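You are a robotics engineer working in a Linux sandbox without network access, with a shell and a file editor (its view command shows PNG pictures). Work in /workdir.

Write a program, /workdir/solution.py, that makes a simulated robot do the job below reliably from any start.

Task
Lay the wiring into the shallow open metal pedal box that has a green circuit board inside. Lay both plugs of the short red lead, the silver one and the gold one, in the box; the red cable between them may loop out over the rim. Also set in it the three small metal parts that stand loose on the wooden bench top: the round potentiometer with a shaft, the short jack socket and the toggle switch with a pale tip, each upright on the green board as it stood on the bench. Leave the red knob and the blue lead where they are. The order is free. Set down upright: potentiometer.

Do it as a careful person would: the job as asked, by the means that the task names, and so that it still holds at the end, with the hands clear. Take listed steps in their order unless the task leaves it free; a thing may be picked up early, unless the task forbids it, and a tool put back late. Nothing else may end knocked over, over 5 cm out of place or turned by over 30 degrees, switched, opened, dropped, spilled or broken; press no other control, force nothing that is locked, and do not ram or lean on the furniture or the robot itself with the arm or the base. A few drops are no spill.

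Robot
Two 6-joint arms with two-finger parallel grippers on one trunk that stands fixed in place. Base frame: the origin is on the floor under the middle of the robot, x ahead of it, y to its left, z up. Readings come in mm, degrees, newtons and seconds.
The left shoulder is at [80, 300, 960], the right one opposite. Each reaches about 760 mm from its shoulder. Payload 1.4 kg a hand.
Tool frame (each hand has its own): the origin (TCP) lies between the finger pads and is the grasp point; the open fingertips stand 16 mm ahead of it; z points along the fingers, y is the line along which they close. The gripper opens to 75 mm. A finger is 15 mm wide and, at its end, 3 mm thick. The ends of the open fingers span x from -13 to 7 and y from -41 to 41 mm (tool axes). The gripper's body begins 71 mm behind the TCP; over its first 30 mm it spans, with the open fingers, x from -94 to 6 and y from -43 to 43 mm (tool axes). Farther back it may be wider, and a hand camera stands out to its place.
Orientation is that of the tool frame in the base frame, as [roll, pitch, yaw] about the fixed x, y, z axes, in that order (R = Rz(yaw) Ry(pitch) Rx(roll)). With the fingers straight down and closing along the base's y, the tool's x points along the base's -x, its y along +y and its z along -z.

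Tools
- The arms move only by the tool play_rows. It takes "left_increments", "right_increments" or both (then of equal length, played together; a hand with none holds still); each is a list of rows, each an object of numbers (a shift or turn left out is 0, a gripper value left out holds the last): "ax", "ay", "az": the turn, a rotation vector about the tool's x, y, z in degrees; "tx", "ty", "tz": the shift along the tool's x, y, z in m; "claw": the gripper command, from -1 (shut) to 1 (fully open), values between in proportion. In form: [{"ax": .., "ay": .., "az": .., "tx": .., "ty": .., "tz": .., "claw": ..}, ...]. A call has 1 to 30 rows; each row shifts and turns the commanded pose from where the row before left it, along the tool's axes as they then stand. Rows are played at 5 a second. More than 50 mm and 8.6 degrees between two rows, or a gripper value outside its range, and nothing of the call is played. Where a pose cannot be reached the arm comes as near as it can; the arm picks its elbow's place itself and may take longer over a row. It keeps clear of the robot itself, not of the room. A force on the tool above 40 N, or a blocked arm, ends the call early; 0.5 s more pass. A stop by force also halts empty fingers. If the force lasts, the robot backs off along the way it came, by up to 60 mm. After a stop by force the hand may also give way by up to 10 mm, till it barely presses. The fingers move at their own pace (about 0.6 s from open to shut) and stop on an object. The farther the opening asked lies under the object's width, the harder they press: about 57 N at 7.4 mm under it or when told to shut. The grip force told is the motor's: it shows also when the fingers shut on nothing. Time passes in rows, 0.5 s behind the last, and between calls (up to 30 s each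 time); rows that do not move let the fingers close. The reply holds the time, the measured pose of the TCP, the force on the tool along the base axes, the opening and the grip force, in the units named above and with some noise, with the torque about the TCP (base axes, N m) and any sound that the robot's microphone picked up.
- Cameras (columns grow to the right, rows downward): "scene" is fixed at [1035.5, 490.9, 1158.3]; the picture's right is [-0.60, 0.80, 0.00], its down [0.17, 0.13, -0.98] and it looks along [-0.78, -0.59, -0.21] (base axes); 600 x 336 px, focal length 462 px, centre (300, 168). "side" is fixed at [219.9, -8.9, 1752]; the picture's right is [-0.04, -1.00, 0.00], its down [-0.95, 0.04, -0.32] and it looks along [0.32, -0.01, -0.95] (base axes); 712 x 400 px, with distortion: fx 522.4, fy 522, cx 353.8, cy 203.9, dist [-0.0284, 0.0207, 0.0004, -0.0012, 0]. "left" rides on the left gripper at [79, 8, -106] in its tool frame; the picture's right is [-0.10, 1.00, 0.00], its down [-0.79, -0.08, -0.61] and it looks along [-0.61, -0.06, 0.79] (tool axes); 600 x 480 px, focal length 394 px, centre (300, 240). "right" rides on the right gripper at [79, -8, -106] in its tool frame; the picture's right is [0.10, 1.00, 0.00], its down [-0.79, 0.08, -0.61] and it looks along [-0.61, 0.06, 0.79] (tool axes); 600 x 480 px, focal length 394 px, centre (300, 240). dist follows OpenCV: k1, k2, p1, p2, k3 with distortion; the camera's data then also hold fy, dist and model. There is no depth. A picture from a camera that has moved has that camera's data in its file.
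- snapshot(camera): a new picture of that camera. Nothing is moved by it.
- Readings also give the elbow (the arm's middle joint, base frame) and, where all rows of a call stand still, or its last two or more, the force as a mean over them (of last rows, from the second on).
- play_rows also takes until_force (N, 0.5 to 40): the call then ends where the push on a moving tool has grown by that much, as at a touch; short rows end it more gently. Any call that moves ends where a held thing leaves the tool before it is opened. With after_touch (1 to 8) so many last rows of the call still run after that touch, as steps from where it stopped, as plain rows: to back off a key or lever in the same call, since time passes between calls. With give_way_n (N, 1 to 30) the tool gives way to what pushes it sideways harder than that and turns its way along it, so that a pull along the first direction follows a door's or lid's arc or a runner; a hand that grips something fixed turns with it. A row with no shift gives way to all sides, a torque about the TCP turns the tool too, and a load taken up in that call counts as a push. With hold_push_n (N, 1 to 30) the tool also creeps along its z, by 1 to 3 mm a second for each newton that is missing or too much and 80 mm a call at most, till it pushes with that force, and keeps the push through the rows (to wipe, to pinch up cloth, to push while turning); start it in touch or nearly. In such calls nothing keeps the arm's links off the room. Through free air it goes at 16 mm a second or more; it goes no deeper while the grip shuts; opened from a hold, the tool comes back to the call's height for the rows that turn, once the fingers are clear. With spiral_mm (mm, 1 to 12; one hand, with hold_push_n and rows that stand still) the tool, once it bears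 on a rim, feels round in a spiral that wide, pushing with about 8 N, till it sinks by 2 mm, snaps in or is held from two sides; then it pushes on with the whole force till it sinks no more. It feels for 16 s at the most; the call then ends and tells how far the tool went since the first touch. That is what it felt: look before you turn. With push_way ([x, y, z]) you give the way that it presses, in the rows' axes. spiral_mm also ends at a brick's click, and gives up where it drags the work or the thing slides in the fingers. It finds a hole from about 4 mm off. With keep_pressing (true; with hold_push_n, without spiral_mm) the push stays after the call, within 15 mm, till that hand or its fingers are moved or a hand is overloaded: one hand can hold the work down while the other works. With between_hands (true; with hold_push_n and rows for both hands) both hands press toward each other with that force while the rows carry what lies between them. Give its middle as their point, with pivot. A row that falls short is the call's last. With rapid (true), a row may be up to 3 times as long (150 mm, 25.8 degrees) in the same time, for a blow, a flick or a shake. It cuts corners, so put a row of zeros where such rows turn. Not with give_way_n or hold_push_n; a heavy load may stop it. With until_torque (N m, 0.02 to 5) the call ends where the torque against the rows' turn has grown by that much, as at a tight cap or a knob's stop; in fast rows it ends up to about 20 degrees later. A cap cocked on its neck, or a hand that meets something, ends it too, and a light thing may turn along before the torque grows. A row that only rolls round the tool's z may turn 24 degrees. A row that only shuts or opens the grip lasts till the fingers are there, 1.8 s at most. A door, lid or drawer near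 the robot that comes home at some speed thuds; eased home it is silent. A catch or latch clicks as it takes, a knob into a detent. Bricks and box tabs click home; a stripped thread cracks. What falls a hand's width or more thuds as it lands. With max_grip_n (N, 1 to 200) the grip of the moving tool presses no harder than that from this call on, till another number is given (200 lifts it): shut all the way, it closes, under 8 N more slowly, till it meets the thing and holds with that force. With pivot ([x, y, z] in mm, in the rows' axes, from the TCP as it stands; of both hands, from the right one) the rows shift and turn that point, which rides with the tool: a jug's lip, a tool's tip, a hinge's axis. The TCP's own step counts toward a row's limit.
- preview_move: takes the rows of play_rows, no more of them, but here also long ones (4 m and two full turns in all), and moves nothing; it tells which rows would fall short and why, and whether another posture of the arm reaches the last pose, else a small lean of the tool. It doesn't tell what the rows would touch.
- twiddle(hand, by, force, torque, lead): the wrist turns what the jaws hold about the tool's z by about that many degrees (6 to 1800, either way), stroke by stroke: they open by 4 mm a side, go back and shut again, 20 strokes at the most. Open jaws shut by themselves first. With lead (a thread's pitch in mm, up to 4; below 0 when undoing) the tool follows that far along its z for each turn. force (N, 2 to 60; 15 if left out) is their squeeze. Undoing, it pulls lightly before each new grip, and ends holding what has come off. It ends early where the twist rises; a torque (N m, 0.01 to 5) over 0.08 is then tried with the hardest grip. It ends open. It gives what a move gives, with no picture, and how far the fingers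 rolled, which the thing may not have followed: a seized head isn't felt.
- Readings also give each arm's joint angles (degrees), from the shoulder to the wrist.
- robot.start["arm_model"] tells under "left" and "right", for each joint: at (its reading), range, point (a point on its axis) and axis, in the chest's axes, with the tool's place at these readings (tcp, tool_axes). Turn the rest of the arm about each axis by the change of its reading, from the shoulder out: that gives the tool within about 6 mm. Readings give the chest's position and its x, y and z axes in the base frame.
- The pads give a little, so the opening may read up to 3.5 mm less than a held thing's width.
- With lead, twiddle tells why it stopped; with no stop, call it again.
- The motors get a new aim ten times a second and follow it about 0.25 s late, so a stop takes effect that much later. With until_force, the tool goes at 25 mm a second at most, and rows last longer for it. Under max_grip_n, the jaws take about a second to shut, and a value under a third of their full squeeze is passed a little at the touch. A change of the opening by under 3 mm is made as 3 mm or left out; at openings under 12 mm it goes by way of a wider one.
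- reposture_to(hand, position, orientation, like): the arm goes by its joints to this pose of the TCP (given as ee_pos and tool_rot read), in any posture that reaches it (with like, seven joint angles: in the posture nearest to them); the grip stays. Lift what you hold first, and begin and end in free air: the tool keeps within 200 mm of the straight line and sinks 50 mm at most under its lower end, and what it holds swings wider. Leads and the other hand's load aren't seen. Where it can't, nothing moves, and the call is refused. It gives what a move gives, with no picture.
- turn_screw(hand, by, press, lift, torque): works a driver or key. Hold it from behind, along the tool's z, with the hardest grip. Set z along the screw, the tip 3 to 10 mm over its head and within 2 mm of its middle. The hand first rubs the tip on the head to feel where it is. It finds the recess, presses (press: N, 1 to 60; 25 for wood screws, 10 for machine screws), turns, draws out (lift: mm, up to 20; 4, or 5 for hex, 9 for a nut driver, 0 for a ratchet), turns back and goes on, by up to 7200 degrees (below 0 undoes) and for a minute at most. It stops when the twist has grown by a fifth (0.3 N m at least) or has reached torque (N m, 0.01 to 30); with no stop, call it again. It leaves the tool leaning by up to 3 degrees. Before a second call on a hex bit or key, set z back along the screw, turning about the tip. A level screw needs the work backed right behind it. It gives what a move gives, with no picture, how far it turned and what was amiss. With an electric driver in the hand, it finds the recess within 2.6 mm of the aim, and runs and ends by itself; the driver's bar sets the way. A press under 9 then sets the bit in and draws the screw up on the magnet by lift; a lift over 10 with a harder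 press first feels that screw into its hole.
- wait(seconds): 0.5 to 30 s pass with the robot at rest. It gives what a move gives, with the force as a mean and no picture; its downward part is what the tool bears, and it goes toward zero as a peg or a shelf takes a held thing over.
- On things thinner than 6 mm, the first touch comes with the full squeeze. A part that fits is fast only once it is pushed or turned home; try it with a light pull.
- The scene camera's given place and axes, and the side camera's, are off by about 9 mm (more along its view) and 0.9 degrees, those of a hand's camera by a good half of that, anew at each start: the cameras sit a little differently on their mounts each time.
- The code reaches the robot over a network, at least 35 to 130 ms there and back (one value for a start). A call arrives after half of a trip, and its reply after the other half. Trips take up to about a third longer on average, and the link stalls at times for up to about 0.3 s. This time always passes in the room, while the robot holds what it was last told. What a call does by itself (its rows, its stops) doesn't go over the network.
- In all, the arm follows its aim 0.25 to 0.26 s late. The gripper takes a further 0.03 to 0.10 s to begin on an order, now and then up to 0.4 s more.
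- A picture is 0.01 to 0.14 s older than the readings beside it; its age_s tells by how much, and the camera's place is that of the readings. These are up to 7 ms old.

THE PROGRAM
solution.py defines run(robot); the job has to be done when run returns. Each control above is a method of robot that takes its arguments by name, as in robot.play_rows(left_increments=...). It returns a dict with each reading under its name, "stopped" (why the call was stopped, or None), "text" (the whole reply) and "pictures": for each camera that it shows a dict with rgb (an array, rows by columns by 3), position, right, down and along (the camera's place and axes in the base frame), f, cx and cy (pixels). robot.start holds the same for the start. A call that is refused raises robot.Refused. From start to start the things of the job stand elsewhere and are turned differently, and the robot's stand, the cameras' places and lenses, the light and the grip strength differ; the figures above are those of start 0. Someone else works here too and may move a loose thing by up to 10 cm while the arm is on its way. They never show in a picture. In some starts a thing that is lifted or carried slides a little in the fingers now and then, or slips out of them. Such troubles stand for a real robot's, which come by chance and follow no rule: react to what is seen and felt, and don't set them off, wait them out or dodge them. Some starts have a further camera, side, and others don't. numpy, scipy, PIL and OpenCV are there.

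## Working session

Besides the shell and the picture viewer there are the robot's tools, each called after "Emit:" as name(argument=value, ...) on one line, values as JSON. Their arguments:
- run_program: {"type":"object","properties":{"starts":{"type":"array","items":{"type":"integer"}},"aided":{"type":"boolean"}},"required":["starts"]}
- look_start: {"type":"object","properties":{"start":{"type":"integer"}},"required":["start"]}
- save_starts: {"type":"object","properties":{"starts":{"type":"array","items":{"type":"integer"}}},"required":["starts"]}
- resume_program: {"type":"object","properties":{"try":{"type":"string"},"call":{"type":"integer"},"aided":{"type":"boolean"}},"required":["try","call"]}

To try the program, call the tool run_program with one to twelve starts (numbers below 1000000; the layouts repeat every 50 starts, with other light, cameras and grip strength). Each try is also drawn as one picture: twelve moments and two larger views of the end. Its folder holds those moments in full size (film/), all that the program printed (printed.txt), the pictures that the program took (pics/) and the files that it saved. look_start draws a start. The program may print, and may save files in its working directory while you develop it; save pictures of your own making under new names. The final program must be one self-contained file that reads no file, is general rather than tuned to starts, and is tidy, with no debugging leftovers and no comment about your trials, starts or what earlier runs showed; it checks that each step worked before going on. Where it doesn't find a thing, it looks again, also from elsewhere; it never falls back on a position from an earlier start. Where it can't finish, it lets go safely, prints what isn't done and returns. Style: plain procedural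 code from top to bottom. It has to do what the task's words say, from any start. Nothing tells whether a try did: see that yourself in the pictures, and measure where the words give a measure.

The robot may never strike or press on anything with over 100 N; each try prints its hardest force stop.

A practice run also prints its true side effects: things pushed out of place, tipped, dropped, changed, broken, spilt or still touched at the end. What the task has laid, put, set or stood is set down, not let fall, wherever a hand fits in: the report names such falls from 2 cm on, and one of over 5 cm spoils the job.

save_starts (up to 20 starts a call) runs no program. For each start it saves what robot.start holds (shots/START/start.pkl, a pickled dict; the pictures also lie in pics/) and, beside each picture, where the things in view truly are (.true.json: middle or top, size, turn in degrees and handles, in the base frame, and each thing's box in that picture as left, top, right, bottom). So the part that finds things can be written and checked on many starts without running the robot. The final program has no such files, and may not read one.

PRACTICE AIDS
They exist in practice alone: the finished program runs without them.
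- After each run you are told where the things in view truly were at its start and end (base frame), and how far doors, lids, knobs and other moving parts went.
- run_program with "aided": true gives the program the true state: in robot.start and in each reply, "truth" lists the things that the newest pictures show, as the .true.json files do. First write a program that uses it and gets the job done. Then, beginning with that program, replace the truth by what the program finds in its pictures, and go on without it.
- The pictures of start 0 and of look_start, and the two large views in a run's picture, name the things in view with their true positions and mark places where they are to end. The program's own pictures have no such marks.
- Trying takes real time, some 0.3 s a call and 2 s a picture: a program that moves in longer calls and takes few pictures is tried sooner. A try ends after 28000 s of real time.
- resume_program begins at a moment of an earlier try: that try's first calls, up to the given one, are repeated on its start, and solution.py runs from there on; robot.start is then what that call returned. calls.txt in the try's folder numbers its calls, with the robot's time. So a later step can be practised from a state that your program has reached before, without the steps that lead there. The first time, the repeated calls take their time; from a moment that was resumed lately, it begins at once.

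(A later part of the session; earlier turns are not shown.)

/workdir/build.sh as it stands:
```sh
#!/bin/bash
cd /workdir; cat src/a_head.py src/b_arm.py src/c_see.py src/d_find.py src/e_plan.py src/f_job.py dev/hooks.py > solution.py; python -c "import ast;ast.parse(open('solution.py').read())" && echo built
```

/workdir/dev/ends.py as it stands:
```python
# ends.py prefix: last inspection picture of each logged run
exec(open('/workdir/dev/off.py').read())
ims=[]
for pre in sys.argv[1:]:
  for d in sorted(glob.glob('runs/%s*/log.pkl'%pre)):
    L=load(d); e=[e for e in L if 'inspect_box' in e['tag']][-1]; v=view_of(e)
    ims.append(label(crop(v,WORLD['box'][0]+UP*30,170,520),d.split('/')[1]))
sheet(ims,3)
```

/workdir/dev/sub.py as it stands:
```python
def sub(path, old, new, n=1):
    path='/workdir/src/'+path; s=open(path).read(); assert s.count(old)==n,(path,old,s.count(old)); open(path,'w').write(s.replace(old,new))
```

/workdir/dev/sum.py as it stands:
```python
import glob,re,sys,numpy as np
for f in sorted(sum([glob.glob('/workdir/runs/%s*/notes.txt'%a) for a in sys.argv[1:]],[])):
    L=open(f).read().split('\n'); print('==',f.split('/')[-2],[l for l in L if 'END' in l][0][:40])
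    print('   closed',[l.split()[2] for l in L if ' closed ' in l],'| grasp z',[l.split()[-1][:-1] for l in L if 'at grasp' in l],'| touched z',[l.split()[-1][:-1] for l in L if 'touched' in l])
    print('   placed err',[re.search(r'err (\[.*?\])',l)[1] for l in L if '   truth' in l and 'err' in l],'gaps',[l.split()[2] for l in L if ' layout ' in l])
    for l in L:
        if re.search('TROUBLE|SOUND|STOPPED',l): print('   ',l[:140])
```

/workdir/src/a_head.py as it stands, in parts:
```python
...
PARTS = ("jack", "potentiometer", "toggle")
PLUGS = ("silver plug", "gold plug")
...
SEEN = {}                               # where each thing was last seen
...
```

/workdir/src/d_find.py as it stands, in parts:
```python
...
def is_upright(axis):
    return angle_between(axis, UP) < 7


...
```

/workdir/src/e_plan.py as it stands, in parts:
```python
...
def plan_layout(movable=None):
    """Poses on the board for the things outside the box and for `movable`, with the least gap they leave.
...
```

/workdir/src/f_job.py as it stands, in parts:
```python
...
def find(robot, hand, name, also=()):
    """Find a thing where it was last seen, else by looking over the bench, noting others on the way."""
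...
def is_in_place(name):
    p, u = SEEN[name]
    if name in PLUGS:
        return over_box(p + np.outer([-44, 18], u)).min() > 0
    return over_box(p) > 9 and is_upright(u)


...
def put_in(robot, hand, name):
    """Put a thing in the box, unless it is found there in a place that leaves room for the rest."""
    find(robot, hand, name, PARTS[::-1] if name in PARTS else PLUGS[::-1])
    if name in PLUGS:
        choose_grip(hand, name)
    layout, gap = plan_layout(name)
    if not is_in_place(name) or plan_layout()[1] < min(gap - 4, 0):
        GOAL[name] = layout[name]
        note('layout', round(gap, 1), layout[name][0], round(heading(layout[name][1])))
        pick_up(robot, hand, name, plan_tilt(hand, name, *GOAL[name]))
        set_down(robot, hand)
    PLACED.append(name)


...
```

```bash
cd /workdir && cut -c1-170 runs/041_start255/notes.txt | sed -n '20,200p'
```

```text
[19] box 49 True [ 0.8 -2.5 -1.8] [ 0.2 -0.2 -0.1]
[19] locate jack 25 [596.3 -36.9 887.4] [0. 0. 1.] 0.48 | err [-3.1  1.  -0.6] tilt 0 yaw 22.0
[20] box 45 True [-0.7  2.7  0.6] [ 0.1 -0.   0.2]
[20] inspect jack 0 [ 4.2 -1.4  0.1] 0.46 | err [ 1.1 -0.4 -0.6] tilt 0 yaw 22.0
[20] ===== potentiometer 333.8 68
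[21] box 46 True [-0.7  0.9 -0.2] [ 0.2 -0.1  0.2]
[21] locate potentiometer 0 [624.8  -6.4 887.4] [0. 0. 1.] 0.41 | err [-0.5 -0.6 -0.6] tilt 0 yaw -36.0
[22] box 46 True [-0.8 -2.6 -1.5] [ 0.5  0.2 -0.2]
[22] locate potentiometer 25 None None 0 
[23] box 36 True [-0.8  3.8 -0.2] [ 0.3 -0.  -0.1]
[23] locate potentiometer -25 [623.2  -4.9 887.3] [0. 0. 1.] 0.53 | err [-0.7 -0.3 -0.7] tilt 0 yaw -36.0
[24] box 41 True [ 1.5 -5.1 -0.9] [-0.  -0.4 -0. ]
[24] inspect jack 0 [-1.2  1.2 -0.3] 0.49 | err [-0.   0.7 -0.9] tilt 0 yaw 22.0
[24] inspect potentiometer 0 [-0.7 -0.2  0.2] 0.49 | err [-1.4 -0.5 -0.5] tilt 0 yaw -36.0
[24] ===== toggle 352.6 80
[25] box 46 True [1.1 3.6 0.8] [ 0.2 -0.2  0.2]
[25] locate toggle 0 [604.2  -6.5 887.3] [0. 0. 1.] 0.49 | err [ 7.  -2.8 -2.7] tilt 11 yaw 139.0
[26] box 48 True [-1.5 -2.3 -0.3] [ 0.3  0.1 -0.3]
[26] locate toggle 25 [599.9  -5.9 887.8] [0. 0. 1.] 0.33 | err [ 4.   0.  -2.2] tilt 11 yaw 139.0
[27] box 39 True [ 2.   0.8 -0.5] [ 0.1 -0.2  0.4]
[27] inspect jack 0 [-0.   0.   0.2] 0.52 | err [-0.   0.7 -0.7] tilt 0 yaw 22.0
[27] inspect potentiometer 0 [-0.2 -0.1  0.3] 0.52 | err [-1.6 -0.5 -0.2] tilt 0 yaw -36.0
[27] inspect toggle 0 [-0.1 -0.9  0.1] 0.48 | err [ 3.9 -0.9 -2.1] tilt 11 yaw 139.0
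[27] ===== silver plug 372.8 90
[28] survey [ 627.7 -216.6  860. ] gold plug None 0 
[28] survey [ 627.7 -216.6  860. ] silver plug None 0 
[29] survey [420, -200, 860.0] gold plug [ 523.6 -239.3  863.6] 0.69 | err [-5.7  1.7 -3.3] tilt 90 yaw 90.0
[30] locate gold plug 0 [ 523.6 -242.7  864.3] [ 1.  0. -0.] 0.69 | err [-5.7 -1.5 -2.4] tilt 90 yaw 90.0
[30] survey [420, -200, 860.0] silver plug [ 518.8 -179.8  866.7] 0.39 | err [-9.   1.2 -0. ] tilt 90 yaw -90.0
[31] locate silver plug 0 [ 523.7 -180.5  864.2] [ 1.  0. -0.] 0.65 | err [-4.1  0.6 -2.7] tilt 90 yaw -90.0
[31] grip silver plug {2: 0.6, -7: 3.4, -14: 5.5, 11: 3.3, -36: 12.2}
[31] layout 1.4 [634.9 -56.3 896. ] 7
[31] grasp silver plug tilt 46 44 az 2 w 37 lean 0 cost 0.74
[32] track silver plug [ 2.1 -0.1  4.6] 0.44 | err [-2.   0.6  1.8] tilt 90 yaw -90.0
[32] grasp silver plug tilt 46 44 az 2 w 37 lean 0 cost 0.74
[33] track silver plug [-0.6 -0.5  0.2] 0.45 | err [-2.6  0.   2. ] tilt 90 yaw -90.0
[33] at grasp [ 0.6 -0.5  0.2]
[34] track silver plug [-0.  -0.9 -1.2] 0.42 | err [-2.6 -0.8  0.8] tilt 90 yaw -90.0
[34] closed 13.6 [ 6.7  0.  11.2]
[35] load silver plug 1 [ 0.2 -0.3 -0. ] [1.  0.2 0.1] 1 0.39 13.6 | err [-1.9 -0.2  0.9] tilt 85 yaw -165.0
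[35] box 32 True [0.3 0.3 0.9] [-0.3 -0.4 -0.6]
[35] release silver plug tilt 48 az 11 miss 5
[35] touched [-1.9 -0.8  1.3]
[36] load silver plug 1 [ 0.2 -0.  -0.1] [1.  0.2 0. ] 1 0.36 13.6 | err [-1.7 -0.9  1. ] tilt 87 yaw -169.0
[36]    truth | err [0. 1. 0.] tilt 87 yaw -169.0
[36] opened -0.1
[37] box 37 True [-0.8 -2.3  1. ] [-0.1 -0.1  0.1]
[37] inspect jack 0 [1.6 0.1 0. ] 0.62 | err [ 1.5  0.8 -0.6] tilt 0 yaw 22.0
[37] inspect potentiometer 0 [ 2.8  0.8 -0.2] 0.47 | err [ 1.2  0.3 -0.4] tilt 0 yaw -36.0
[37] inspect toggle 0 [-3.2  5.4 -0.3] 0.6 | err [ 3.9  3.4 -2.7] tilt 11 yaw 139.0
[37] inspect silver plug 0 [ 2.9 -0.4 -1.3] 0.59 | err [ 3.1  0.7 -1.2] tilt 91 yaw -73.0
[37] ===== toggle 438.3 130
[38] box 37 True [-3.   1.  -0.6] [ 0.2 -0.3  0.3]
[38] locate toggle 0 [596.   -6.5 887.4] [ 0.1 -0.   1. ] 0.52 | err [ 3.4 -1.2 -2.8] tilt 11 yaw 139.0
[39] box 34 True [ 1.5 -1.5  0.3] [ 0.2 -0.4 -0.1]
[39] inspect jack 0 [-0.5 -0.9  0.1] 0.52 | err [ 1.  -0.1 -0.6] tilt 0 yaw 22.0
[39] inspect potentiometer 0 [ 0.1 -1.4 -0.6] 0.48 | err [ 1.3 -1.1 -1. ] tilt 0 yaw -36.0
[39] inspect silver plug 0 [-1.1 -2.2 -0.2] 0.43 | err [ 2.  -1.5 -1.2] tilt 91 yaw -73.0
[39] inspect toggle 0 [ 3.3 -1.6  0.6] 0.47 | err [ 4.9 -1.9 -2. ] tilt 11 yaw 139.0
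[39] ===== gold plug 455.2 137
[40] locate gold plug 0 [ 638.9 -135.1  866.8] [ 0.9  0.4 -0. ] 0.66 | err [-8.5  0.6 -0.8] tilt 90 yaw -71.0
[40] grip gold plug {2: 10.0, -7: 9.5, -14: 9.8, 11: 15.9, -36: 11.7}
[40] layout 3.2 [629.8 -92.  896. ] -7
[40] grasp gold plug tilt 41 43 az 31 w 37 lean 10 cost 6.79
[41] track gold plug [6.4 1.8 1.7] 0.47 | err [-2.1  2.5  0.7] tilt 90 yaw -71.0
[41] grasp gold plug tilt 41 43 az 31 w 37 lean 10 cost 6.79
[42] track gold plug [ 2.6  0.8 -0.7] 0.48 | err [ 0.4  3.3 -0.1] tilt 90 yaw -71.0
[42] at grasp [-0.7  0.6  0.8]
[43] track gold plug [ 0.6  0.8 -1. ] 0.35 | err [ 1.   4.  -1.1] tilt 90 yaw -71.0
[43] closed 13.6 [-1.   0.  18.6]
[44] load gold plug 1 [ 0.5 -0.2 -0.7] [ 1.  -0.1  0. ] 1 0.41 13.6 | err [1.3 1.3 0.1] tilt 89 yaw -101.0
[44] box 26 True [1.3 1.7 0.4] [-0.4 -0.3 -0.5]
[44] release gold plug tilt 43 az 3 miss 0
[44] touched [-1.3 -1.   1.1]
[45] load gold plug 1 [-0.4 -0.1  0. ] [ 1.  -0.1 -0. ] 0 0.39 13.6 | err [-0.  -1.6 -0.7] tilt 91 yaw -96.0
[45]    truth | err [ 2.5 -0.1 -2. ] tilt 91 yaw -96.0
[45] opened -0.1
[46] box 25 True [-2.   0.   1.8] [ 0.4  1.1 -0.1]
[46] inspect jack 0 [ 0.2 -0.4 -0.1] 0.69 | err [ 1.2 -0.5 -0.6] tilt 0 yaw 22.0
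[46] inspect potentiometer 0 [-0.6  0.2  0.5] 0.48 | err [ 0.6 -1.  -0.4] tilt 0 yaw -36.0
[46] inspect silver plug 0 [-0.1  2.5  0.2] 0.56 | err [ 2.8 -0.3 -1.4] tilt 90 yaw 97.0
[46] inspect toggle 0 [-4.7  4.3 -0. ] 0.63 | err [ 3.1  1.6 -2.5] tilt 14 yaw 139.0
[46] inspect gold plug 0 [ 0.  -0.4 -0.9] 0.67 | err [ 2.5 -0.5 -0.8] tilt 91 yaw 73.0
[46] ===== toggle 521.6 179
[47] box 29 True [-1.1 -3.1 -0.9] [ 0.4 -0.2  0.7]
[47] locate toggle 0 [596.5  -8.5 887.5] [ 0.  -0.1  1. ] 0.51 | err [ 3.7 -1.8 -2.5] tilt 14 yaw 139.0
[48] box 24 True [ 2.6 -2.   0. ] [-0.5 -0.8  0.1]
[48] inspect jack 0 [0.7 0.1 0.4] 0.53 | err [ 1.9 -0.4 -0.2] tilt 0 yaw 22.0
[48] inspect potentiometer 0 [ 0.9 -0.7 -0.1] 0.47 | err [ 1.5 -1.7 -0.5] tilt 0 yaw -36.0
[48] inspect silver plug 0 [-0.6 -1.   0.3] 0.46 | err [ 2.2 -1.  -0.8] tilt 90 yaw 97.0
[48] inspect gold plug 0 [ 1.7 -1.7 -0.9] 0.48 | err [ 4.3 -2.1 -1.5] tilt 91 yaw 73.0
[48] inspect toggle 0 [0.7 1.3 0.8] 0.56 | err [ 4.7 -1.9 -1.8] tilt 14 yaw 139.0
[48] ===== toggle 531.8 185
[49] box 30 True [2.3 2.6 0.6] [ 0.1 -0.1  0.4]
[49] locate toggle 0 [600.6  -7.5 887.1] [ 0.1 -0.1  1. ] 0.46 | err [ 5.4 -2.8 -2.9] tilt 14 yaw 139.0
[50] box 31 True [-0.2 -2.3 -0.6] [ 0.4 -0.5  0. ]
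[50] locate toggle 25 [596.9  -0.3 886.9] [ 0.3 -0.3  0.9] 0.41 | err [ 6.   2.5 -4.7] tilt 14 yaw 139.0
[51] box 25 True [ 0.6  1.9 -0.5] [ 0.5 -0.8 -0.2]
[51] locate toggle -25 [597.3  -8.9 887.7] [ 0.1 -0.1  1. ] 0.43 | err [ 3.9 -2.8 -2.5] tilt 14 yaw 139.0
[51] layout 1.6 [599.2  -7.3 887.5] 0
[51] grasp toggle tilt 46 48 az -26 w 29.5 lean 0 cost 0.56
[52] track toggle [-2.6  0.4  1.9] 0.47 | err [ 1.4 -2.4 -0.6] tilt 14 yaw 139.0
[52] at grasp [-0.3  1.  -0.4]
[53] track toggle [ 1.5  0.4 -0.5] 0.5 | err [ 2.9 -2.  -1.1] tilt 14 yaw 139.0
[53] closed 6.4 [29.   0.  28.9]
[54] load toggle 1 [-1.1  0.3  0.1] [ 0. -0.  1.] 3 0.56 6.4 | err [ 3.2 -0.9 -0.4] tilt 4 yaw 130.0
[54] box 19 True [-3.4  4.1  1.6] [ 0.4 -0.1  0.3]
[54] release toggle tilt 58 az -30 miss 2
[54] touched [-1.1 -0.2  1. ]
[55] load toggle 1 [-1.2  1.4 -0.4] [ 0.1 -0.1  1. ] 3 0.58 6.4 | err [ 2.  -1.1 -1.1] tilt 4 yaw 130.0
[55]    truth | err [ 0.5  0.8 -1.5] tilt 4 yaw 130.0
[55] opened -0.1
[56] box 19 True [ 1.2 -2.4 -1.9] [3.  0.6 0.8]
[56] inspect jack 0 [-0.6  0.5 -0.5] 0.51 | err [ 1.4  0.2 -0.6] tilt 0 yaw 22.0
[56] inspect potentiometer 0 [-0.9  0.5  0.1] 0.49 | err [ 0.6 -1.3 -0.5] tilt 0 yaw -36.0
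[56] inspect silver plug 0 [-0.9  0.5 -0.3] 0.45 | err [ 1.3 -0.3 -1.1] tilt 90 yaw 97.0
[56] inspect gold plug 0 [-2.4  1.4  0.3] 0.5 | err [ 1.9 -0.6 -1.1] tilt 91 yaw 73.0
[56] inspect toggle 0 [ 1.7 -1.2 -0.8] 0.6 | err [ 3.2 -1.4 -1.3] tilt 0 yaw 129.0
[56] END 589.5 220 cpu 37.59 ['jack', 'potentiometer', 'silver plug', 'gold plug', 'toggle']
```

```bash
cd /workdir && python - <<'P'
exec(open('dev/sub.py').read())
sub('f_job.py','''    find(robot, hand, name, PARTS[::-1] if name in PARTS else PLUGS[::-1])
''','''    leaning = name in PARTS and name in SEEN and not is_upright(SEEN[name][1])
    find(robot, hand, name, PARTS[::-1] if name in PARTS else PLUGS[::-1])
''')
sub('f_job.py','''    if not is_in_place(name) or plan_layout()[1] < min(gap - 4, 0):
''','''    if leaning or not is_in_place(name) or plan_layout()[1] < min(gap - 4, 0):
''')
sub('f_job.py','''    """Put a thing in the box, unless it is found there in a place that leaves room for the rest."""
''','''    """Put a thing in the box, unless it is found well set there in a place that leaves room for the rest."""
''')
P
./build.sh
```

```text
built
```

Emit:
run_program(starts=[305,271,270,266,229,265], aided=true)

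```text
start 305: the program ran to its end; ended at 332 s after 213 calls; force stops 0; side effects: none; picture: runs/042_start305/film.png
truly, at the start (base frame, mm): red lead silver plug middle [513.0, -185.0, 867.0], turned -90.0 degrees; open pedal chassis middle [628.0, -53.0, 880.0], turned 88.0 degrees; red lead gold plug middle [513.0, -245.0, 867.0], turned 90.0 degrees; potentiometer middle [538.0, 127.0, 875.0], turned -26.0 degrees; spare jack middle [631.0, 74.0, 868.0], turned 29.0 degrees; spare toggle middle [483.0, 114.0, 880.0], turned 146.0 degrees; blue lead silver plug middle [513.0, -325.0, 867.0], turned -90.0 degrees; spare knob middle [520.0, 230.0, 867.0], turned 90.0 degrees; blue lead gold plug middle [513.0, -385.0, 867.0], turned 90.0 degrees; blue lead middle [625.0, -349.0, 864.0]; red lead middle [625.0, -209.0, 864.0]; rechargeable battery middle [550.0, -505.0, 889.0], turned -90.0 degrees; rechargeable battery middle [550.0, -535.0, 889.0], turned -90.0 degrees; battery holder middle [550.0, -550.0, 871.0], turned -90.0 degrees; rechargeable battery middle [550.0, -565.0, 889.0], turned -90.0 degrees; rechargeable battery middle [550.0, -595.0, 889.0], turned -90.0 degrees
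truly, at the end (base frame, mm): red lead silver plug middle [625.0, -61.0, 896.0], turned 91.0 degrees; open pedal chassis middle [628.0, -53.0, 880.0], turned 88.0 degrees; red lead gold plug middle [620.0, -95.0, 896.0], turned 67.0 degrees; potentiometer middle [606.0, -43.0, 903.0], turned -39.0 degrees; spare jack middle [602.0, -14.0, 896.0], turned 24.0 degrees; spare toggle middle [630.0, -20.0, 908.0], turned 115.0 degrees; blue lead gold plug middle [513.0, -385.0, 867.0], turned 90.0 degrees; blue lead silver plug middle [513.0, -325.0, 867.0], turned -90.0 degrees; spare knob middle [520.0, 230.0, 867.0], turned 90.0 degrees; rechargeable battery middle [550.0, -505.0, 889.0], turned -90.0 degrees; rechargeable battery middle [550.0, -535.0, 889.0], turned -90.0 degrees; battery holder middle [550.0, -550.0, 871.0], turned -90.0 degrees; rechargeable battery middle [550.0, -565.0, 889.0], turned -90.0 degrees; rechargeable battery middle [550.0, -595.0, 889.0], turned -90.0 degrees; blue lead middle [625.0, -349.0, 864.0]; guitar pickup middle [540.0, -720.0, 869.0], turned -100.0 degrees
truly, parts that move: tuner power switch turns from -12 (shut) to 12 (open) degrees: -12 at the start, -12 to -12 on the way, -12 at the end; guitar tone knob turns from 0 (shut) to 300 (open) degrees: 300 at the start, 300 to 300 on the way, 300 at the end; guitar volume knob turns from 0 (shut) to 300 (open) degrees: 300 at the start, 300 to 300 on the way, 300 at the end; battery tester contact arm turns from 0 (shut) to 110 (open) degrees: -0 at the start, -0 to -0 on the way, -0 at the end
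The jack is in the box.
The potentiometer is in the box.
The toggle is in the box.
The silver plug is in the box.
The gold plug is in the box.

start 271: the program ran to its end; ended at 379 s after 248 calls; force stops 0; side effects: none; picture: runs/042_start271/film.png
truly, at the start (base frame, mm): red lead silver plug middle [463.0, -185.0, 867.0], turned -90.0 degrees; open pedal chassis middle [583.0, -31.0, 880.0], turned 70.0 degrees; red lead gold plug middle [463.0, -245.0, 867.0], turned 90.0 degrees; potentiometer middle [433.0, -16.0, 875.0], turned -173.0 degrees; spare jack middle [620.0, 188.0, 868.0], turned -60.0 degrees; spare toggle middle [467.0, 174.0, 880.0], turned 117.0 degrees; blue lead silver plug middle [463.0, -325.0, 867.0], turned -90.0 degrees; spare knob middle [470.0, 230.0, 867.0], turned 90.0 degrees; blue lead gold plug middle [463.0, -385.0, 867.0], turned 90.0 degrees; blue lead middle [575.0, -349.0, 864.0]; red lead middle [575.0, -209.0, 864.0]; rechargeable battery middle [500.0, -505.0, 889.0], turned -90.0 degrees; rechargeable battery middle [500.0, -535.0, 889.0], turned -90.0 degrees; battery holder middle [500.0, -550.0, 871.0], turned -90.0 degrees; rechargeable battery middle [500.0, -565.0, 889.0], turned -90.0 degrees; rechargeable battery middle [500.0, -595.0, 889.0], turned -90.0 degrees
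truly, at the end (base frame, mm): red lead silver plug middle [583.0, -28.0, 896.0], turned -98.0 degrees; open pedal chassis middle [583.0, -31.0, 880.0], turned 70.0 degrees; red lead gold plug middle [575.0, -53.0, 895.0], turned -92.0 degrees; potentiometer middle [567.0, -12.0, 903.0], turned -165.0 degrees; spare jack middle [600.0, 2.0, 896.0], turned -76.0 degrees; spare toggle middle [571.0, 13.0, 908.0], turned 104.0 degrees; blue lead gold plug middle [463.0, -385.0, 867.0], turned 90.0 degrees; blue lead silver plug middle [463.0, -325.0, 867.0], turned -90.0 degrees; spare knob middle [470.0, 230.0, 867.0], turned 90.0 degrees; rechargeable battery middle [500.0, -505.0, 889.0], turned -90.0 degrees; rechargeable battery middle [500.0, -535.0, 889.0], turned -90.0 degrees; battery holder middle [500.0, -550.0, 871.0], turned -90.0 degrees; rechargeable battery middle [500.0, -565.0, 889.0], turned -90.0 degrees; blue lead middle [575.0, -349.0, 864.0]; rechargeable battery middle [500.0, -595.0, 889.0], turned -90.0 degrees; guitar pickup middle [490.0, -720.0, 869.0], turned -100.0 degrees
truly, parts that move: tuner power switch turns from -12 (shut) to 12 (open) degrees: -12 at the start, -12 to -12 on the way, -12 at the end; guitar volume knob turns from 0 (shut) to 300 (open) degrees: 300 at the start, 300 to 300 on the way, 300 at the end; guitar tone knob turns from 0 (shut) to 300 (open) degrees: 300 at the start, 300 to 300 on the way, 300 at the end
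The jack is in the box.
The potentiometer is in the box.
The toggle is in the box.
The silver plug is in the box.
The gold plug is in the box.

start 270: the program ran to its end; ended at 329 s after 201 calls; force stops 0; side effects: none; picture: runs/042_start270/film.png
truly, at the start (base frame, mm): red lead silver plug middle [513.0, -135.0, 867.0], turned -90.0 degrees; open pedal chassis middle [577.0, -4.0, 880.0], turned 55.0 degrees; red lead gold plug middle [513.0, -195.0, 867.0], turned 90.0 degrees; potentiometer middle [551.0, 128.0, 875.0], turned -162.0 degrees; spare jack middle [675.0, 302.0, 868.0], turned -149.0 degrees; spare toggle middle [659.0, 148.0, 880.0], turned -39.0 degrees; spare knob middle [520.0, 280.0, 867.0], turned 90.0 degrees; blue lead silver plug middle [513.0, -275.0, 867.0], turned -90.0 degrees; blue lead gold plug middle [513.0, -335.0, 867.0], turned 90.0 degrees; rechargeable battery middle [550.0, -455.0, 889.0], turned -90.0 degrees; blue lead middle [625.0, -299.0, 864.0]; rechargeable battery middle [550.0, -485.0, 889.0], turned -90.0 degrees; battery holder middle [550.0, -500.0, 871.0], turned -90.0 degrees; rechargeable battery middle [550.0, -515.0, 889.0], turned -90.0 degrees; red lead middle [625.0, -159.0, 864.0]; rechargeable battery middle [550.0, -545.0, 889.0], turned -90.0 degrees
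truly, at the end (base frame, mm): red lead silver plug middle [569.0, 4.0, 895.0], turned -94.0 degrees; open pedal chassis middle [577.0, -4.0, 880.0], turned 55.0 degrees; red lead gold plug middle [561.0, -17.0, 896.0], turned -98.0 degrees; potentiometer middle [599.0, 25.0, 903.0], turned -172.0 degrees; spare jack middle [557.0, 21.0, 896.0], turned -175.0 degrees; spare toggle middle [576.0, 40.0, 908.0], turned -51.0 degrees; blue lead gold plug middle [513.0, -335.0, 867.0], turned 90.0 degrees; spare knob middle [520.0, 280.0, 867.0], turned 90.0 degrees; blue lead silver plug middle [513.0, -275.0, 867.0], turned -90.0 degrees; rechargeable battery middle [550.0, -455.0, 889.0], turned -90.0 degrees; rechargeable battery middle [550.0, -485.0, 889.0], turned -90.0 degrees; rechargeable battery middle [550.0, -515.0, 889.0], turned -90.0 degrees; battery holder middle [550.0, -500.0, 871.0], turned -90.0 degrees; rechargeable battery middle [550.0, -545.0, 889.0], turned -90.0 degrees; blue lead middle [625.0, -299.0, 864.0]; guitar pickup middle [540.0, -670.0, 869.0], turned -100.0 degrees
truly, parts that move: tuner power switch turns from -12 (shut) to 12 (open) degrees: -12 at the start, -12 to -12 on the way, -12 at the end; guitar sixth string slides from 0 (shut) to 3 (open) mm: -0 at the start, -0 to -0 on the way, -0 at the end; guitar fifth string slides from 0 (shut) to 3 (open) mm: -0 at the start, -0 to -0 on the way, -0 at the end; guitar volume knob turns from 0 (shut) to 300 (open) degrees: 300 at the start, 300 to 300 on the way, 300 at the end
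The jack is in the box.
The potentiometer is in the box.
The toggle is in the box.
The silver plug is in the box.
The gold plug is in the box.

start 266: the program ran to its end; ended at 446 s after 263 calls; force stops 0; side effects: none; picture: runs/042_start266/film.png
truly, at the start (base frame, mm): red lead silver plug middle [463.0, -185.0, 867.0], turned -90.0 degrees; open pedal chassis middle [578.0, -73.0, 880.0], turned 171.0 degrees; red lead gold plug middle [463.0, -245.0, 867.0], turned 90.0 degrees; potentiometer middle [574.0, 109.0, 875.0], turned 151.0 degrees; spare jack middle [510.0, 257.0, 868.0], turned 150.0 degrees; spare toggle middle [487.0, 128.0, 880.0], turned -39.0 degrees; blue lead silver plug middle [463.0, -325.0, 867.0], turned -90.0 degrees; spare knob middle [470.0, 230.0, 867.0], turned 90.0 degrees; blue lead gold plug middle [463.0, -385.0, 867.0], turned 90.0 degrees; blue lead middle [575.0, -349.0, 864.0]; red lead middle [575.0, -209.0, 864.0]; rechargeable battery middle [500.0, -505.0, 889.0], turned -90.0 degrees; rechargeable battery middle [500.0, -535.0, 889.0], turned -90.0 degrees; battery holder middle [500.0, -550.0, 871.0], turned -90.0 degrees; rechargeable battery middle [500.0, -565.0, 889.0], turned -90.0 degrees; rechargeable battery middle [500.0, -595.0, 889.0], turned -90.0 degrees
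truly, at the end (base frame, mm): red lead silver plug middle [592.0, -74.0, 896.0], turned 96.0 degrees; open pedal chassis middle [578.0, -73.0, 880.0], turned 171.0 degrees; red lead gold plug middle [584.0, -101.0, 895.0], turned 81.0 degrees; potentiometer middle [571.0, -60.0, 903.0], turned 127.0 degrees; spare jack middle [595.0, -50.0, 896.0], turned 120.0 degrees; spare toggle middle [544.0, -72.0, 908.0], turned -61.0 degrees; blue lead gold plug middle [463.0, -385.0, 867.0], turned 90.0 degrees; blue lead silver plug middle [463.0, -325.0, 867.0], turned -90.0 degrees; spare knob middle [470.0, 230.0, 867.0], turned 90.0 degrees; rechargeable battery middle [500.0, -505.0, 889.0], turned -90.0 degrees; rechargeable battery middle [500.0, -535.0, 889.0], turned -90.0 degrees; battery holder middle [500.0, -550.0, 871.0], turned -90.0 degrees; rechargeable battery middle [500.0, -565.0, 889.0], turned -90.0 degrees; blue lead middle [575.0, -349.0, 864.0]; rechargeable battery middle [500.0, -595.0, 889.0], turned -90.0 degrees; battery tester middle [680.0, -500.0, 901.0], turned -90.0 degrees
truly, parts that move: tuner power switch turns from -12 (shut) to 12 (open) degrees: -12 at the start, -12 to -12 on the way, -12 at the end; battery tester contact arm turns from 0 (shut) to 110 (open) degrees: -0 at the start, -0 to -0 on the way, -0 at the end
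The jack is in the box.
The potentiometer is in the box.
The toggle is in the box.
The silver plug is in the box.
The gold plug is in the box.

start 229: the program ran to its end; ended at 359 s after 235 calls; force stops 0; side effects: none; picture: runs/042_start229/film.png
truly, at the start (base frame, mm): red lead silver plug middle [463.0, -135.0, 867.0], turned -90.0 degrees; open pedal chassis middle [538.0, -10.0, 880.0], turned -26.0 degrees; red lead gold plug middle [463.0, -195.0, 867.0], turned 90.0 degrees; potentiometer middle [536.0, 121.0, 875.0], turned -87.0 degrees; spare jack middle [466.0, 208.0, 868.0], turned -123.0 degrees; spare toggle middle [579.0, 207.0, 880.0], turned -161.0 degrees; spare knob middle [470.0, 280.0, 867.0], turned 90.0 degrees; blue lead silver plug middle [463.0, -275.0, 867.0], turned -90.0 degrees; blue lead gold plug middle [463.0, -335.0, 867.0], turned 90.0 degrees; blue lead middle [575.0, -299.0, 864.0]; rechargeable battery middle [500.0, -455.0, 889.0], turned -90.0 degrees; rechargeable battery middle [500.0, -485.0, 889.0], turned -90.0 degrees; battery holder middle [500.0, -500.0, 871.0], turned -90.0 degrees; red lead middle [575.0, -159.0, 864.0]; rechargeable battery middle [500.0, -515.0, 889.0], turned -90.0 degrees; rechargeable battery middle [500.0, -545.0, 889.0], turned -90.0 degrees
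truly, at the end (base frame, mm): red lead silver plug middle [560.0, 2.0, 896.0], turned -89.0 degrees; open pedal chassis middle [538.0, -10.0, 880.0], turned -26.0 degrees; red lead gold plug middle [554.0, -32.0, 901.0], turned -53.0 degrees; potentiometer middle [505.0, 2.0, 903.0], turned -100.0 degrees; spare jack middle [542.0, 16.0, 896.0], turned -147.0 degrees; spare toggle middle [514.0, 28.0, 908.0], turned 171.0 degrees; blue lead gold plug middle [463.0, -335.0, 867.0], turned 90.0 degrees; spare knob middle [470.0, 280.0, 867.0], turned 90.0 degrees; blue lead silver plug middle [463.0, -275.0, 867.0], turned -90.0 degrees; rechargeable battery middle [500.0, -455.0, 889.0], turned -90.0 degrees; rechargeable battery middle [500.0, -485.0, 889.0], turned -90.0 degrees; rechargeable battery middle [500.0, -515.0, 889.0], turned -90.0 degrees; battery holder middle [500.0, -500.0, 871.0], turned -90.0 degrees; rechargeable battery middle [500.0, -545.0, 889.0], turned -90.0 degrees; blue lead middle [575.0, -299.0, 864.0]; guitar pickup middle [490.0, -670.0, 869.0], turned -100.0 degrees
truly, parts that move: tuner power switch turns from -12 (shut) to 12 (open) degrees: -12 at the start, -12 to -12 on the way, -12 at the end
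The jack is in the box.
The potentiometer is in the box.
The toggle is in the box.
The silver plug is in the box.
The gold plug is in the box.

start 265: the program ran to its end; ended at 331 s after 215 calls; force stops 0; side effects: none; picture: runs/042_start265/film.png
truly, at the start (base frame, mm): red lead silver plug middle [463.0, -185.0, 867.0], turned -90.0 degrees; open pedal chassis middle [543.0, -48.0, 880.0], turned -31.0 degrees; red lead gold plug middle [463.0, -245.0, 867.0], turned 90.0 degrees; potentiometer middle [494.0, 140.0, 875.0], turned -172.0 degrees; spare jack middle [429.0, 130.0, 868.0], turned -163.0 degrees; spare toggle middle [505.0, 85.0, 880.0], turned 161.0 degrees; blue lead silver plug middle [463.0, -325.0, 867.0], turned -90.0 degrees; spare knob middle [470.0, 230.0, 867.0], turned 90.0 degrees; blue lead gold plug middle [463.0, -385.0, 867.0], turned 90.0 degrees; blue lead middle [575.0, -349.0, 864.0]; red lead middle [575.0, -209.0, 864.0]; rechargeable battery middle [500.0, -505.0, 889.0], turned -90.0 degrees; rechargeable battery middle [500.0, -535.0, 889.0], turned -90.0 degrees; battery holder middle [500.0, -550.0, 871.0], turned -90.0 degrees; rechargeable battery middle [500.0, -565.0, 889.0], turned -90.0 degrees; rechargeable battery middle [500.0, -595.0, 889.0], turned -90.0 degrees
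truly, at the end (base frame, mm): red lead silver plug middle [562.0, -35.0, 896.0], turned 92.0 degrees; open pedal chassis middle [543.0, -48.0, 880.0], turned -31.0 degrees; red lead gold plug middle [553.0, -68.0, 895.0], turned 76.0 degrees; potentiometer middle [525.0, -8.0, 903.0], turned 174.0 degrees; spare jack middle [548.0, -22.0, 896.0], turned -176.0 degrees; spare toggle middle [508.0, -32.0, 908.0], turned 148.0 degrees; blue lead gold plug middle [463.0, -385.0, 867.0], turned 90.0 degrees; blue lead silver plug middle [463.0, -325.0, 867.0], turned -90.0 degrees; spare knob middle [470.0, 230.0, 867.0], turned 90.0 degrees; rechargeable battery middle [500.0, -505.0, 889.0], turned -90.0 degrees; rechargeable battery middle [500.0, -535.0, 889.0], turned -90.0 degrees; battery holder middle [500.0, -550.0, 871.0], turned -90.0 degrees; rechargeable battery middle [500.0, -565.0, 889.0], turned -90.0 degrees; blue lead middle [575.0, -349.0, 864.0]; rechargeable battery middle [500.0, -595.0, 889.0], turned -90.0 degrees; battery tester middle [680.0, -500.0, 901.0], turned -90.0 degrees
truly, parts that move: tuner power switch turns from -12 (shut) to 12 (open) degrees: -12 at the start, -12 to -12 on the way, -12 at the end; guitar tone knob turns from 0 (shut) to 300 (open) degrees: 300 at the start, 300 to 300 on the way, 300 at the end
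The jack is in the box.
The potentiometer is in the box.
The toggle is in the box.
The silver plug is in the box.
The gold plug is in the box.
```

```bash
cd /workdir && python dev/sum.py 042 && python dev/t51.py 042 | grep -v "^    042" && python dev/ends.py 042; tail -32 runs/042_start229/notes.txt | cut -c1-180; grep "=====" runs/042_start266/notes.txt
```

```text
== 042_start229 [51] END 359.1 235 cpu 23.31 ['jack', 'p
   closed ['7.6', '4.7', '6.5', '14.0', '4.7'] | grasp z ['0.9', '-0.8', '0.5', '-0.1', '2.6', ''] | touched z ['-0.2', '-0.2', '0.3', '0.8', '']
   placed err ['[-0.9  2.1 -0.5]', '[-0.5  1.5 -0.5]', '[ 0.8  0.4 -2.5]', '[-1.9 -0.7  0. ]', '[-1.6  1.1  0. ]'] gaps ['5.0', '5.3', '4.2', '4.2', '3.4']
== 042_start265 [51] END 331.3 215 cpu 24.13 ['jack', 'p
   closed ['7.8', '4.7', '6.5', '14.0', '4.4'] | grasp z ['0.1', '', '0.2', '-0.1', '1.2'] | touched z ['0.4', '1.2', '1.4', '1.3', '1.4']
   placed err ['[ 0.3  2.3 -0.5]', '[-1.5 -0.6 -0.5]', '[ 2.7  0.2 -1.5]', '[ 3.  -2.7  0. ]', '[-1.  -0.1 -1. ]'] gaps ['4.9', '4.5', '4.9', '4.2', '2.2']
== 042_start266 [69] END 445.8 263 cpu 33.54 ['potentiom
   closed ['8.0', '4.5', '6.6', '13.6', '13.3'] | grasp z ['0.4', '1.1', '0.8', '0.4', '1.1'] | touched z ['1.2', '-0.6', '-0.2', '1.3', '0.1']
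   placed err ['[-0.4  1.2 -2.5]', '[-1.8  1.4 -0.5]', '[-0.7  0.1 -0.5]', '[-0.2 -0.8  0. ]', '[ 3.9 -0.2 -1. ]'] gaps ['6.2', '5.4', '5.2', '5.3', '2.2']
== 042_start270 [46] END 328.6 201 cpu 22.67 ['jack', 'p
   closed ['7.8', '5.1', '6.6', '14.0', '13.7'] | grasp z ['', '0.8', '-0.9', '0.3', '1.7'] | touched z ['', '0.5', '-0.5', '1.2', '1.1']
   placed err ['[ 2.7  0.1 -1.5]', '[ 1.2 -0.7 -1.5]', '[ 1.5  1.4 -0.5]', '[-1.  -0.4  0. ]', '[ 1.2 -0.8 -1. ]'] gaps ['3.4', '2.2', '2.8', '2.5', '2.4']
== 042_start271 [58] END 379.2 248 cpu 23.7 ['jack', 'po
   closed ['7.8', '5.0', '6.7', '14.1', '4.8'] | grasp z ['0.5', '1.1', '0.8', '-0.6', '4.6', '4.6', ''] | touched z ['1.6', '1.4', '0.8', '1.8', '-0.3']
   placed err ['[-1.3  1.  -0.5]', '[-4.   1.1 -0.5]', '[ 0.4  1.1 -0.5]', '[ 0.1 -2.7 -1. ]', '[0.2 1.1 0. ]'] gaps ['2.3', '2.3', '1.6', '2.1', '-2.2']
== 042_start305 [47] END 331.6 213 cpu 23.45 ['jack', 'p
   closed ['8.0', '4.8', '6.8', '13.6', '13.6'] | grasp z ['-0.5', '-0.1', '', '0.1', '2.3'] | touched z ['-0.8', '0.4', '-0.7', '-0.2', '1.2']
   placed err ['[ 0.9  0.5 -1.5]', '[-0.4  2.5 -1.5]', '[-1.3  1.5 -0.5]', '[1.3 0.9 0. ]', '[-1.1 -1.7 -2. ]'] gaps ['2.0', '2.1', '1.9', '2.0', '2.0']
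jack 6 after: median [ 0.6 -0.9  0.5] sd [1.4 0.7 0. ] | held: median [ 1.1 -0.9  1. ] sd [1.5 0.6 0.7]
    tilts []
potentiometer 6 after: median [ 1.4 -0.1  0.5] sd [1.7 1.1 0. ] | held: median [ 1.4 -0.1  0.5] sd [1.6 1.2 0.5]
    tilts []
toggle 6 after: median [-0.1 -1.2  0.5] sd [1.3 0.7 0. ] | held: median [-0.1 -0.9  0.5] sd [1.2 0.8 0.8]
    tilts []
silver plug 6 after: median [-0.8  1.7  0. ] sd [1.8 2.1 0.7] | held: median [0.6 0.6 0. ] sd [1.7 1.2 0.4]
gold plug 6 after: median [ 2.8 -1.2 -0.5] sd [6.  2.4 2.1] | held: median [0.3 0.3 1. ] sd [1.8 1.1 0.7]
[43] box 25 True [-1.5 -4.4  1.7] [0.6 0.7 0.3]
[43] inspect jack 0 [-1.3 -0.6 -0.1] 0.61 | err [ 0.  -0.8 -0.7] tilt 0 yaw -147.0
[43] inspect potentiometer 0 [ 0.1 -0.8 -0.2] 0.42 | err [ 0.2 -1.2 -0.8] tilt 0 yaw -100.0
[43] inspect toggle 0 [-0.3 -0.3  0. ] 0.55 | err [ 0.3  0.  -1. ] tilt 0 yaw 171.0
[43] inspect silver plug 0 [ 3.4  1.4 -1.4] 0.53 | err [ 1.5 -0.1 -1.9] tilt 93 yaw 40.0
[43] ===== gold plug 290.6 189
[44] locate gold plug 0 [581.6 -90.  863.5] [1.  0.2 0.1] 0.69 | err [ 0.4 -1.3 -5.3] tilt 86 yaw -155.0
[44] grip gold plug {2: 41.6, -7: 38.6, -14: 24.3, 11: 33.8, -36: 13.7}
[44] layout 3.4 [566.7 -26.6 896. ] 4
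[44] grasp gold plug tilt 34 38 az 25 w 28.5 lean 5 cost 3.03
[45] track gold plug [0.4 5.  3.6] 0.67 | err [ 0.9  3.7 -1.7] tilt 86 yaw -155.0
[45] grasp gold plug tilt 34 38 az 25 w 28.5 lean 5 cost 3.03
[46] track gold plug [ 0.2 -0.5 -0.3] 0.51 | err [ 1.1  3.2 -2. ] tilt 86 yaw -155.0
[46] at grasp [1.5 0.4 2.6]
[47] track gold plug [-1.7 -2.1  0.1] 0.36 | err [-0.6  1.  -1.6] tilt 86 yaw -155.0
[47] at grasp [1.3 0.1 2. ]
[48] track gold plug [-0.3 -1.  -0. ] 0.33 | err [-0.9  0.  -1.7] tilt 86 yaw -155.0
[48] closed 4.7 [-24.8  -0.   33.9]
[49] load gold plug 1 [ 1.  -1.1  0.4] [ 1.   0.1 -0. ] 1 0.13 4.7 | err [-0.9  1.  -0. ] tilt 88 yaw 145.0
[49] box 18 True [-0.4  1.3  0.8] [0.6 0.5 0.5]
[49] release gold plug tilt 34 az 9 miss 5
[49] touched [-0.2 -1.4 -1. ]
[50] load gold plug 1 [ 0.6 -1.2  0.4] [ 1.   0.1 -0. ] 1 0.13 4.7 | err [-1.6 -2.5 -0.5] tilt 89 yaw 113.0
[50]    truth | err [-1.6  1.1  0. ] tilt 89 yaw 113.0
[50] opened 0.2
[51] box 26 True [-1.2 -4.   1.3] [0.3 0.5 0.2]
[51] inspect jack 0 [-0.6 -0.6  0.1] 0.61 | err [-0.6 -1.4 -0.6] tilt 0 yaw -147.0
[51] inspect potentiometer 0 [-0.6 -0.5  0.1] 0.4 | err [-0.4 -1.7 -0.8] tilt 0 yaw -100.0
[51] inspect toggle 0 [-0.9 -1.2  0.4] 0.55 | err [-0.7 -1.1 -0.5] tilt 0 yaw 171.0
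[51] inspect silver plug 0 [-2.9  4.9 -1.5] 0.53 | err [ 2.5  0.3 -3. ] tilt 90 yaw -89.0
[51] inspect gold plug 0 [ 8.4 -6.8 -0.7] 0.63 | err [ 3.1 -0.1 -3.3] tilt 101 yaw -53.0
[51] END 359.1 235 cpu 23.31 ['jack', 'potentiometer', 'toggle', 'silver plug', 'gold plug']
[9] ===== jack 62.3 35
[19] ===== potentiometer 124.5 74
[25] ===== toggle 167.3 101
[32] ===== silver plug 215.6 129
[42] ===== gold plug 275.1 167
[52] ===== jack 341.6 208
[57] ===== silver plug 371.4 224
[62] ===== jack 400.6 240
[67] ===== silver plug 430.2 256
```

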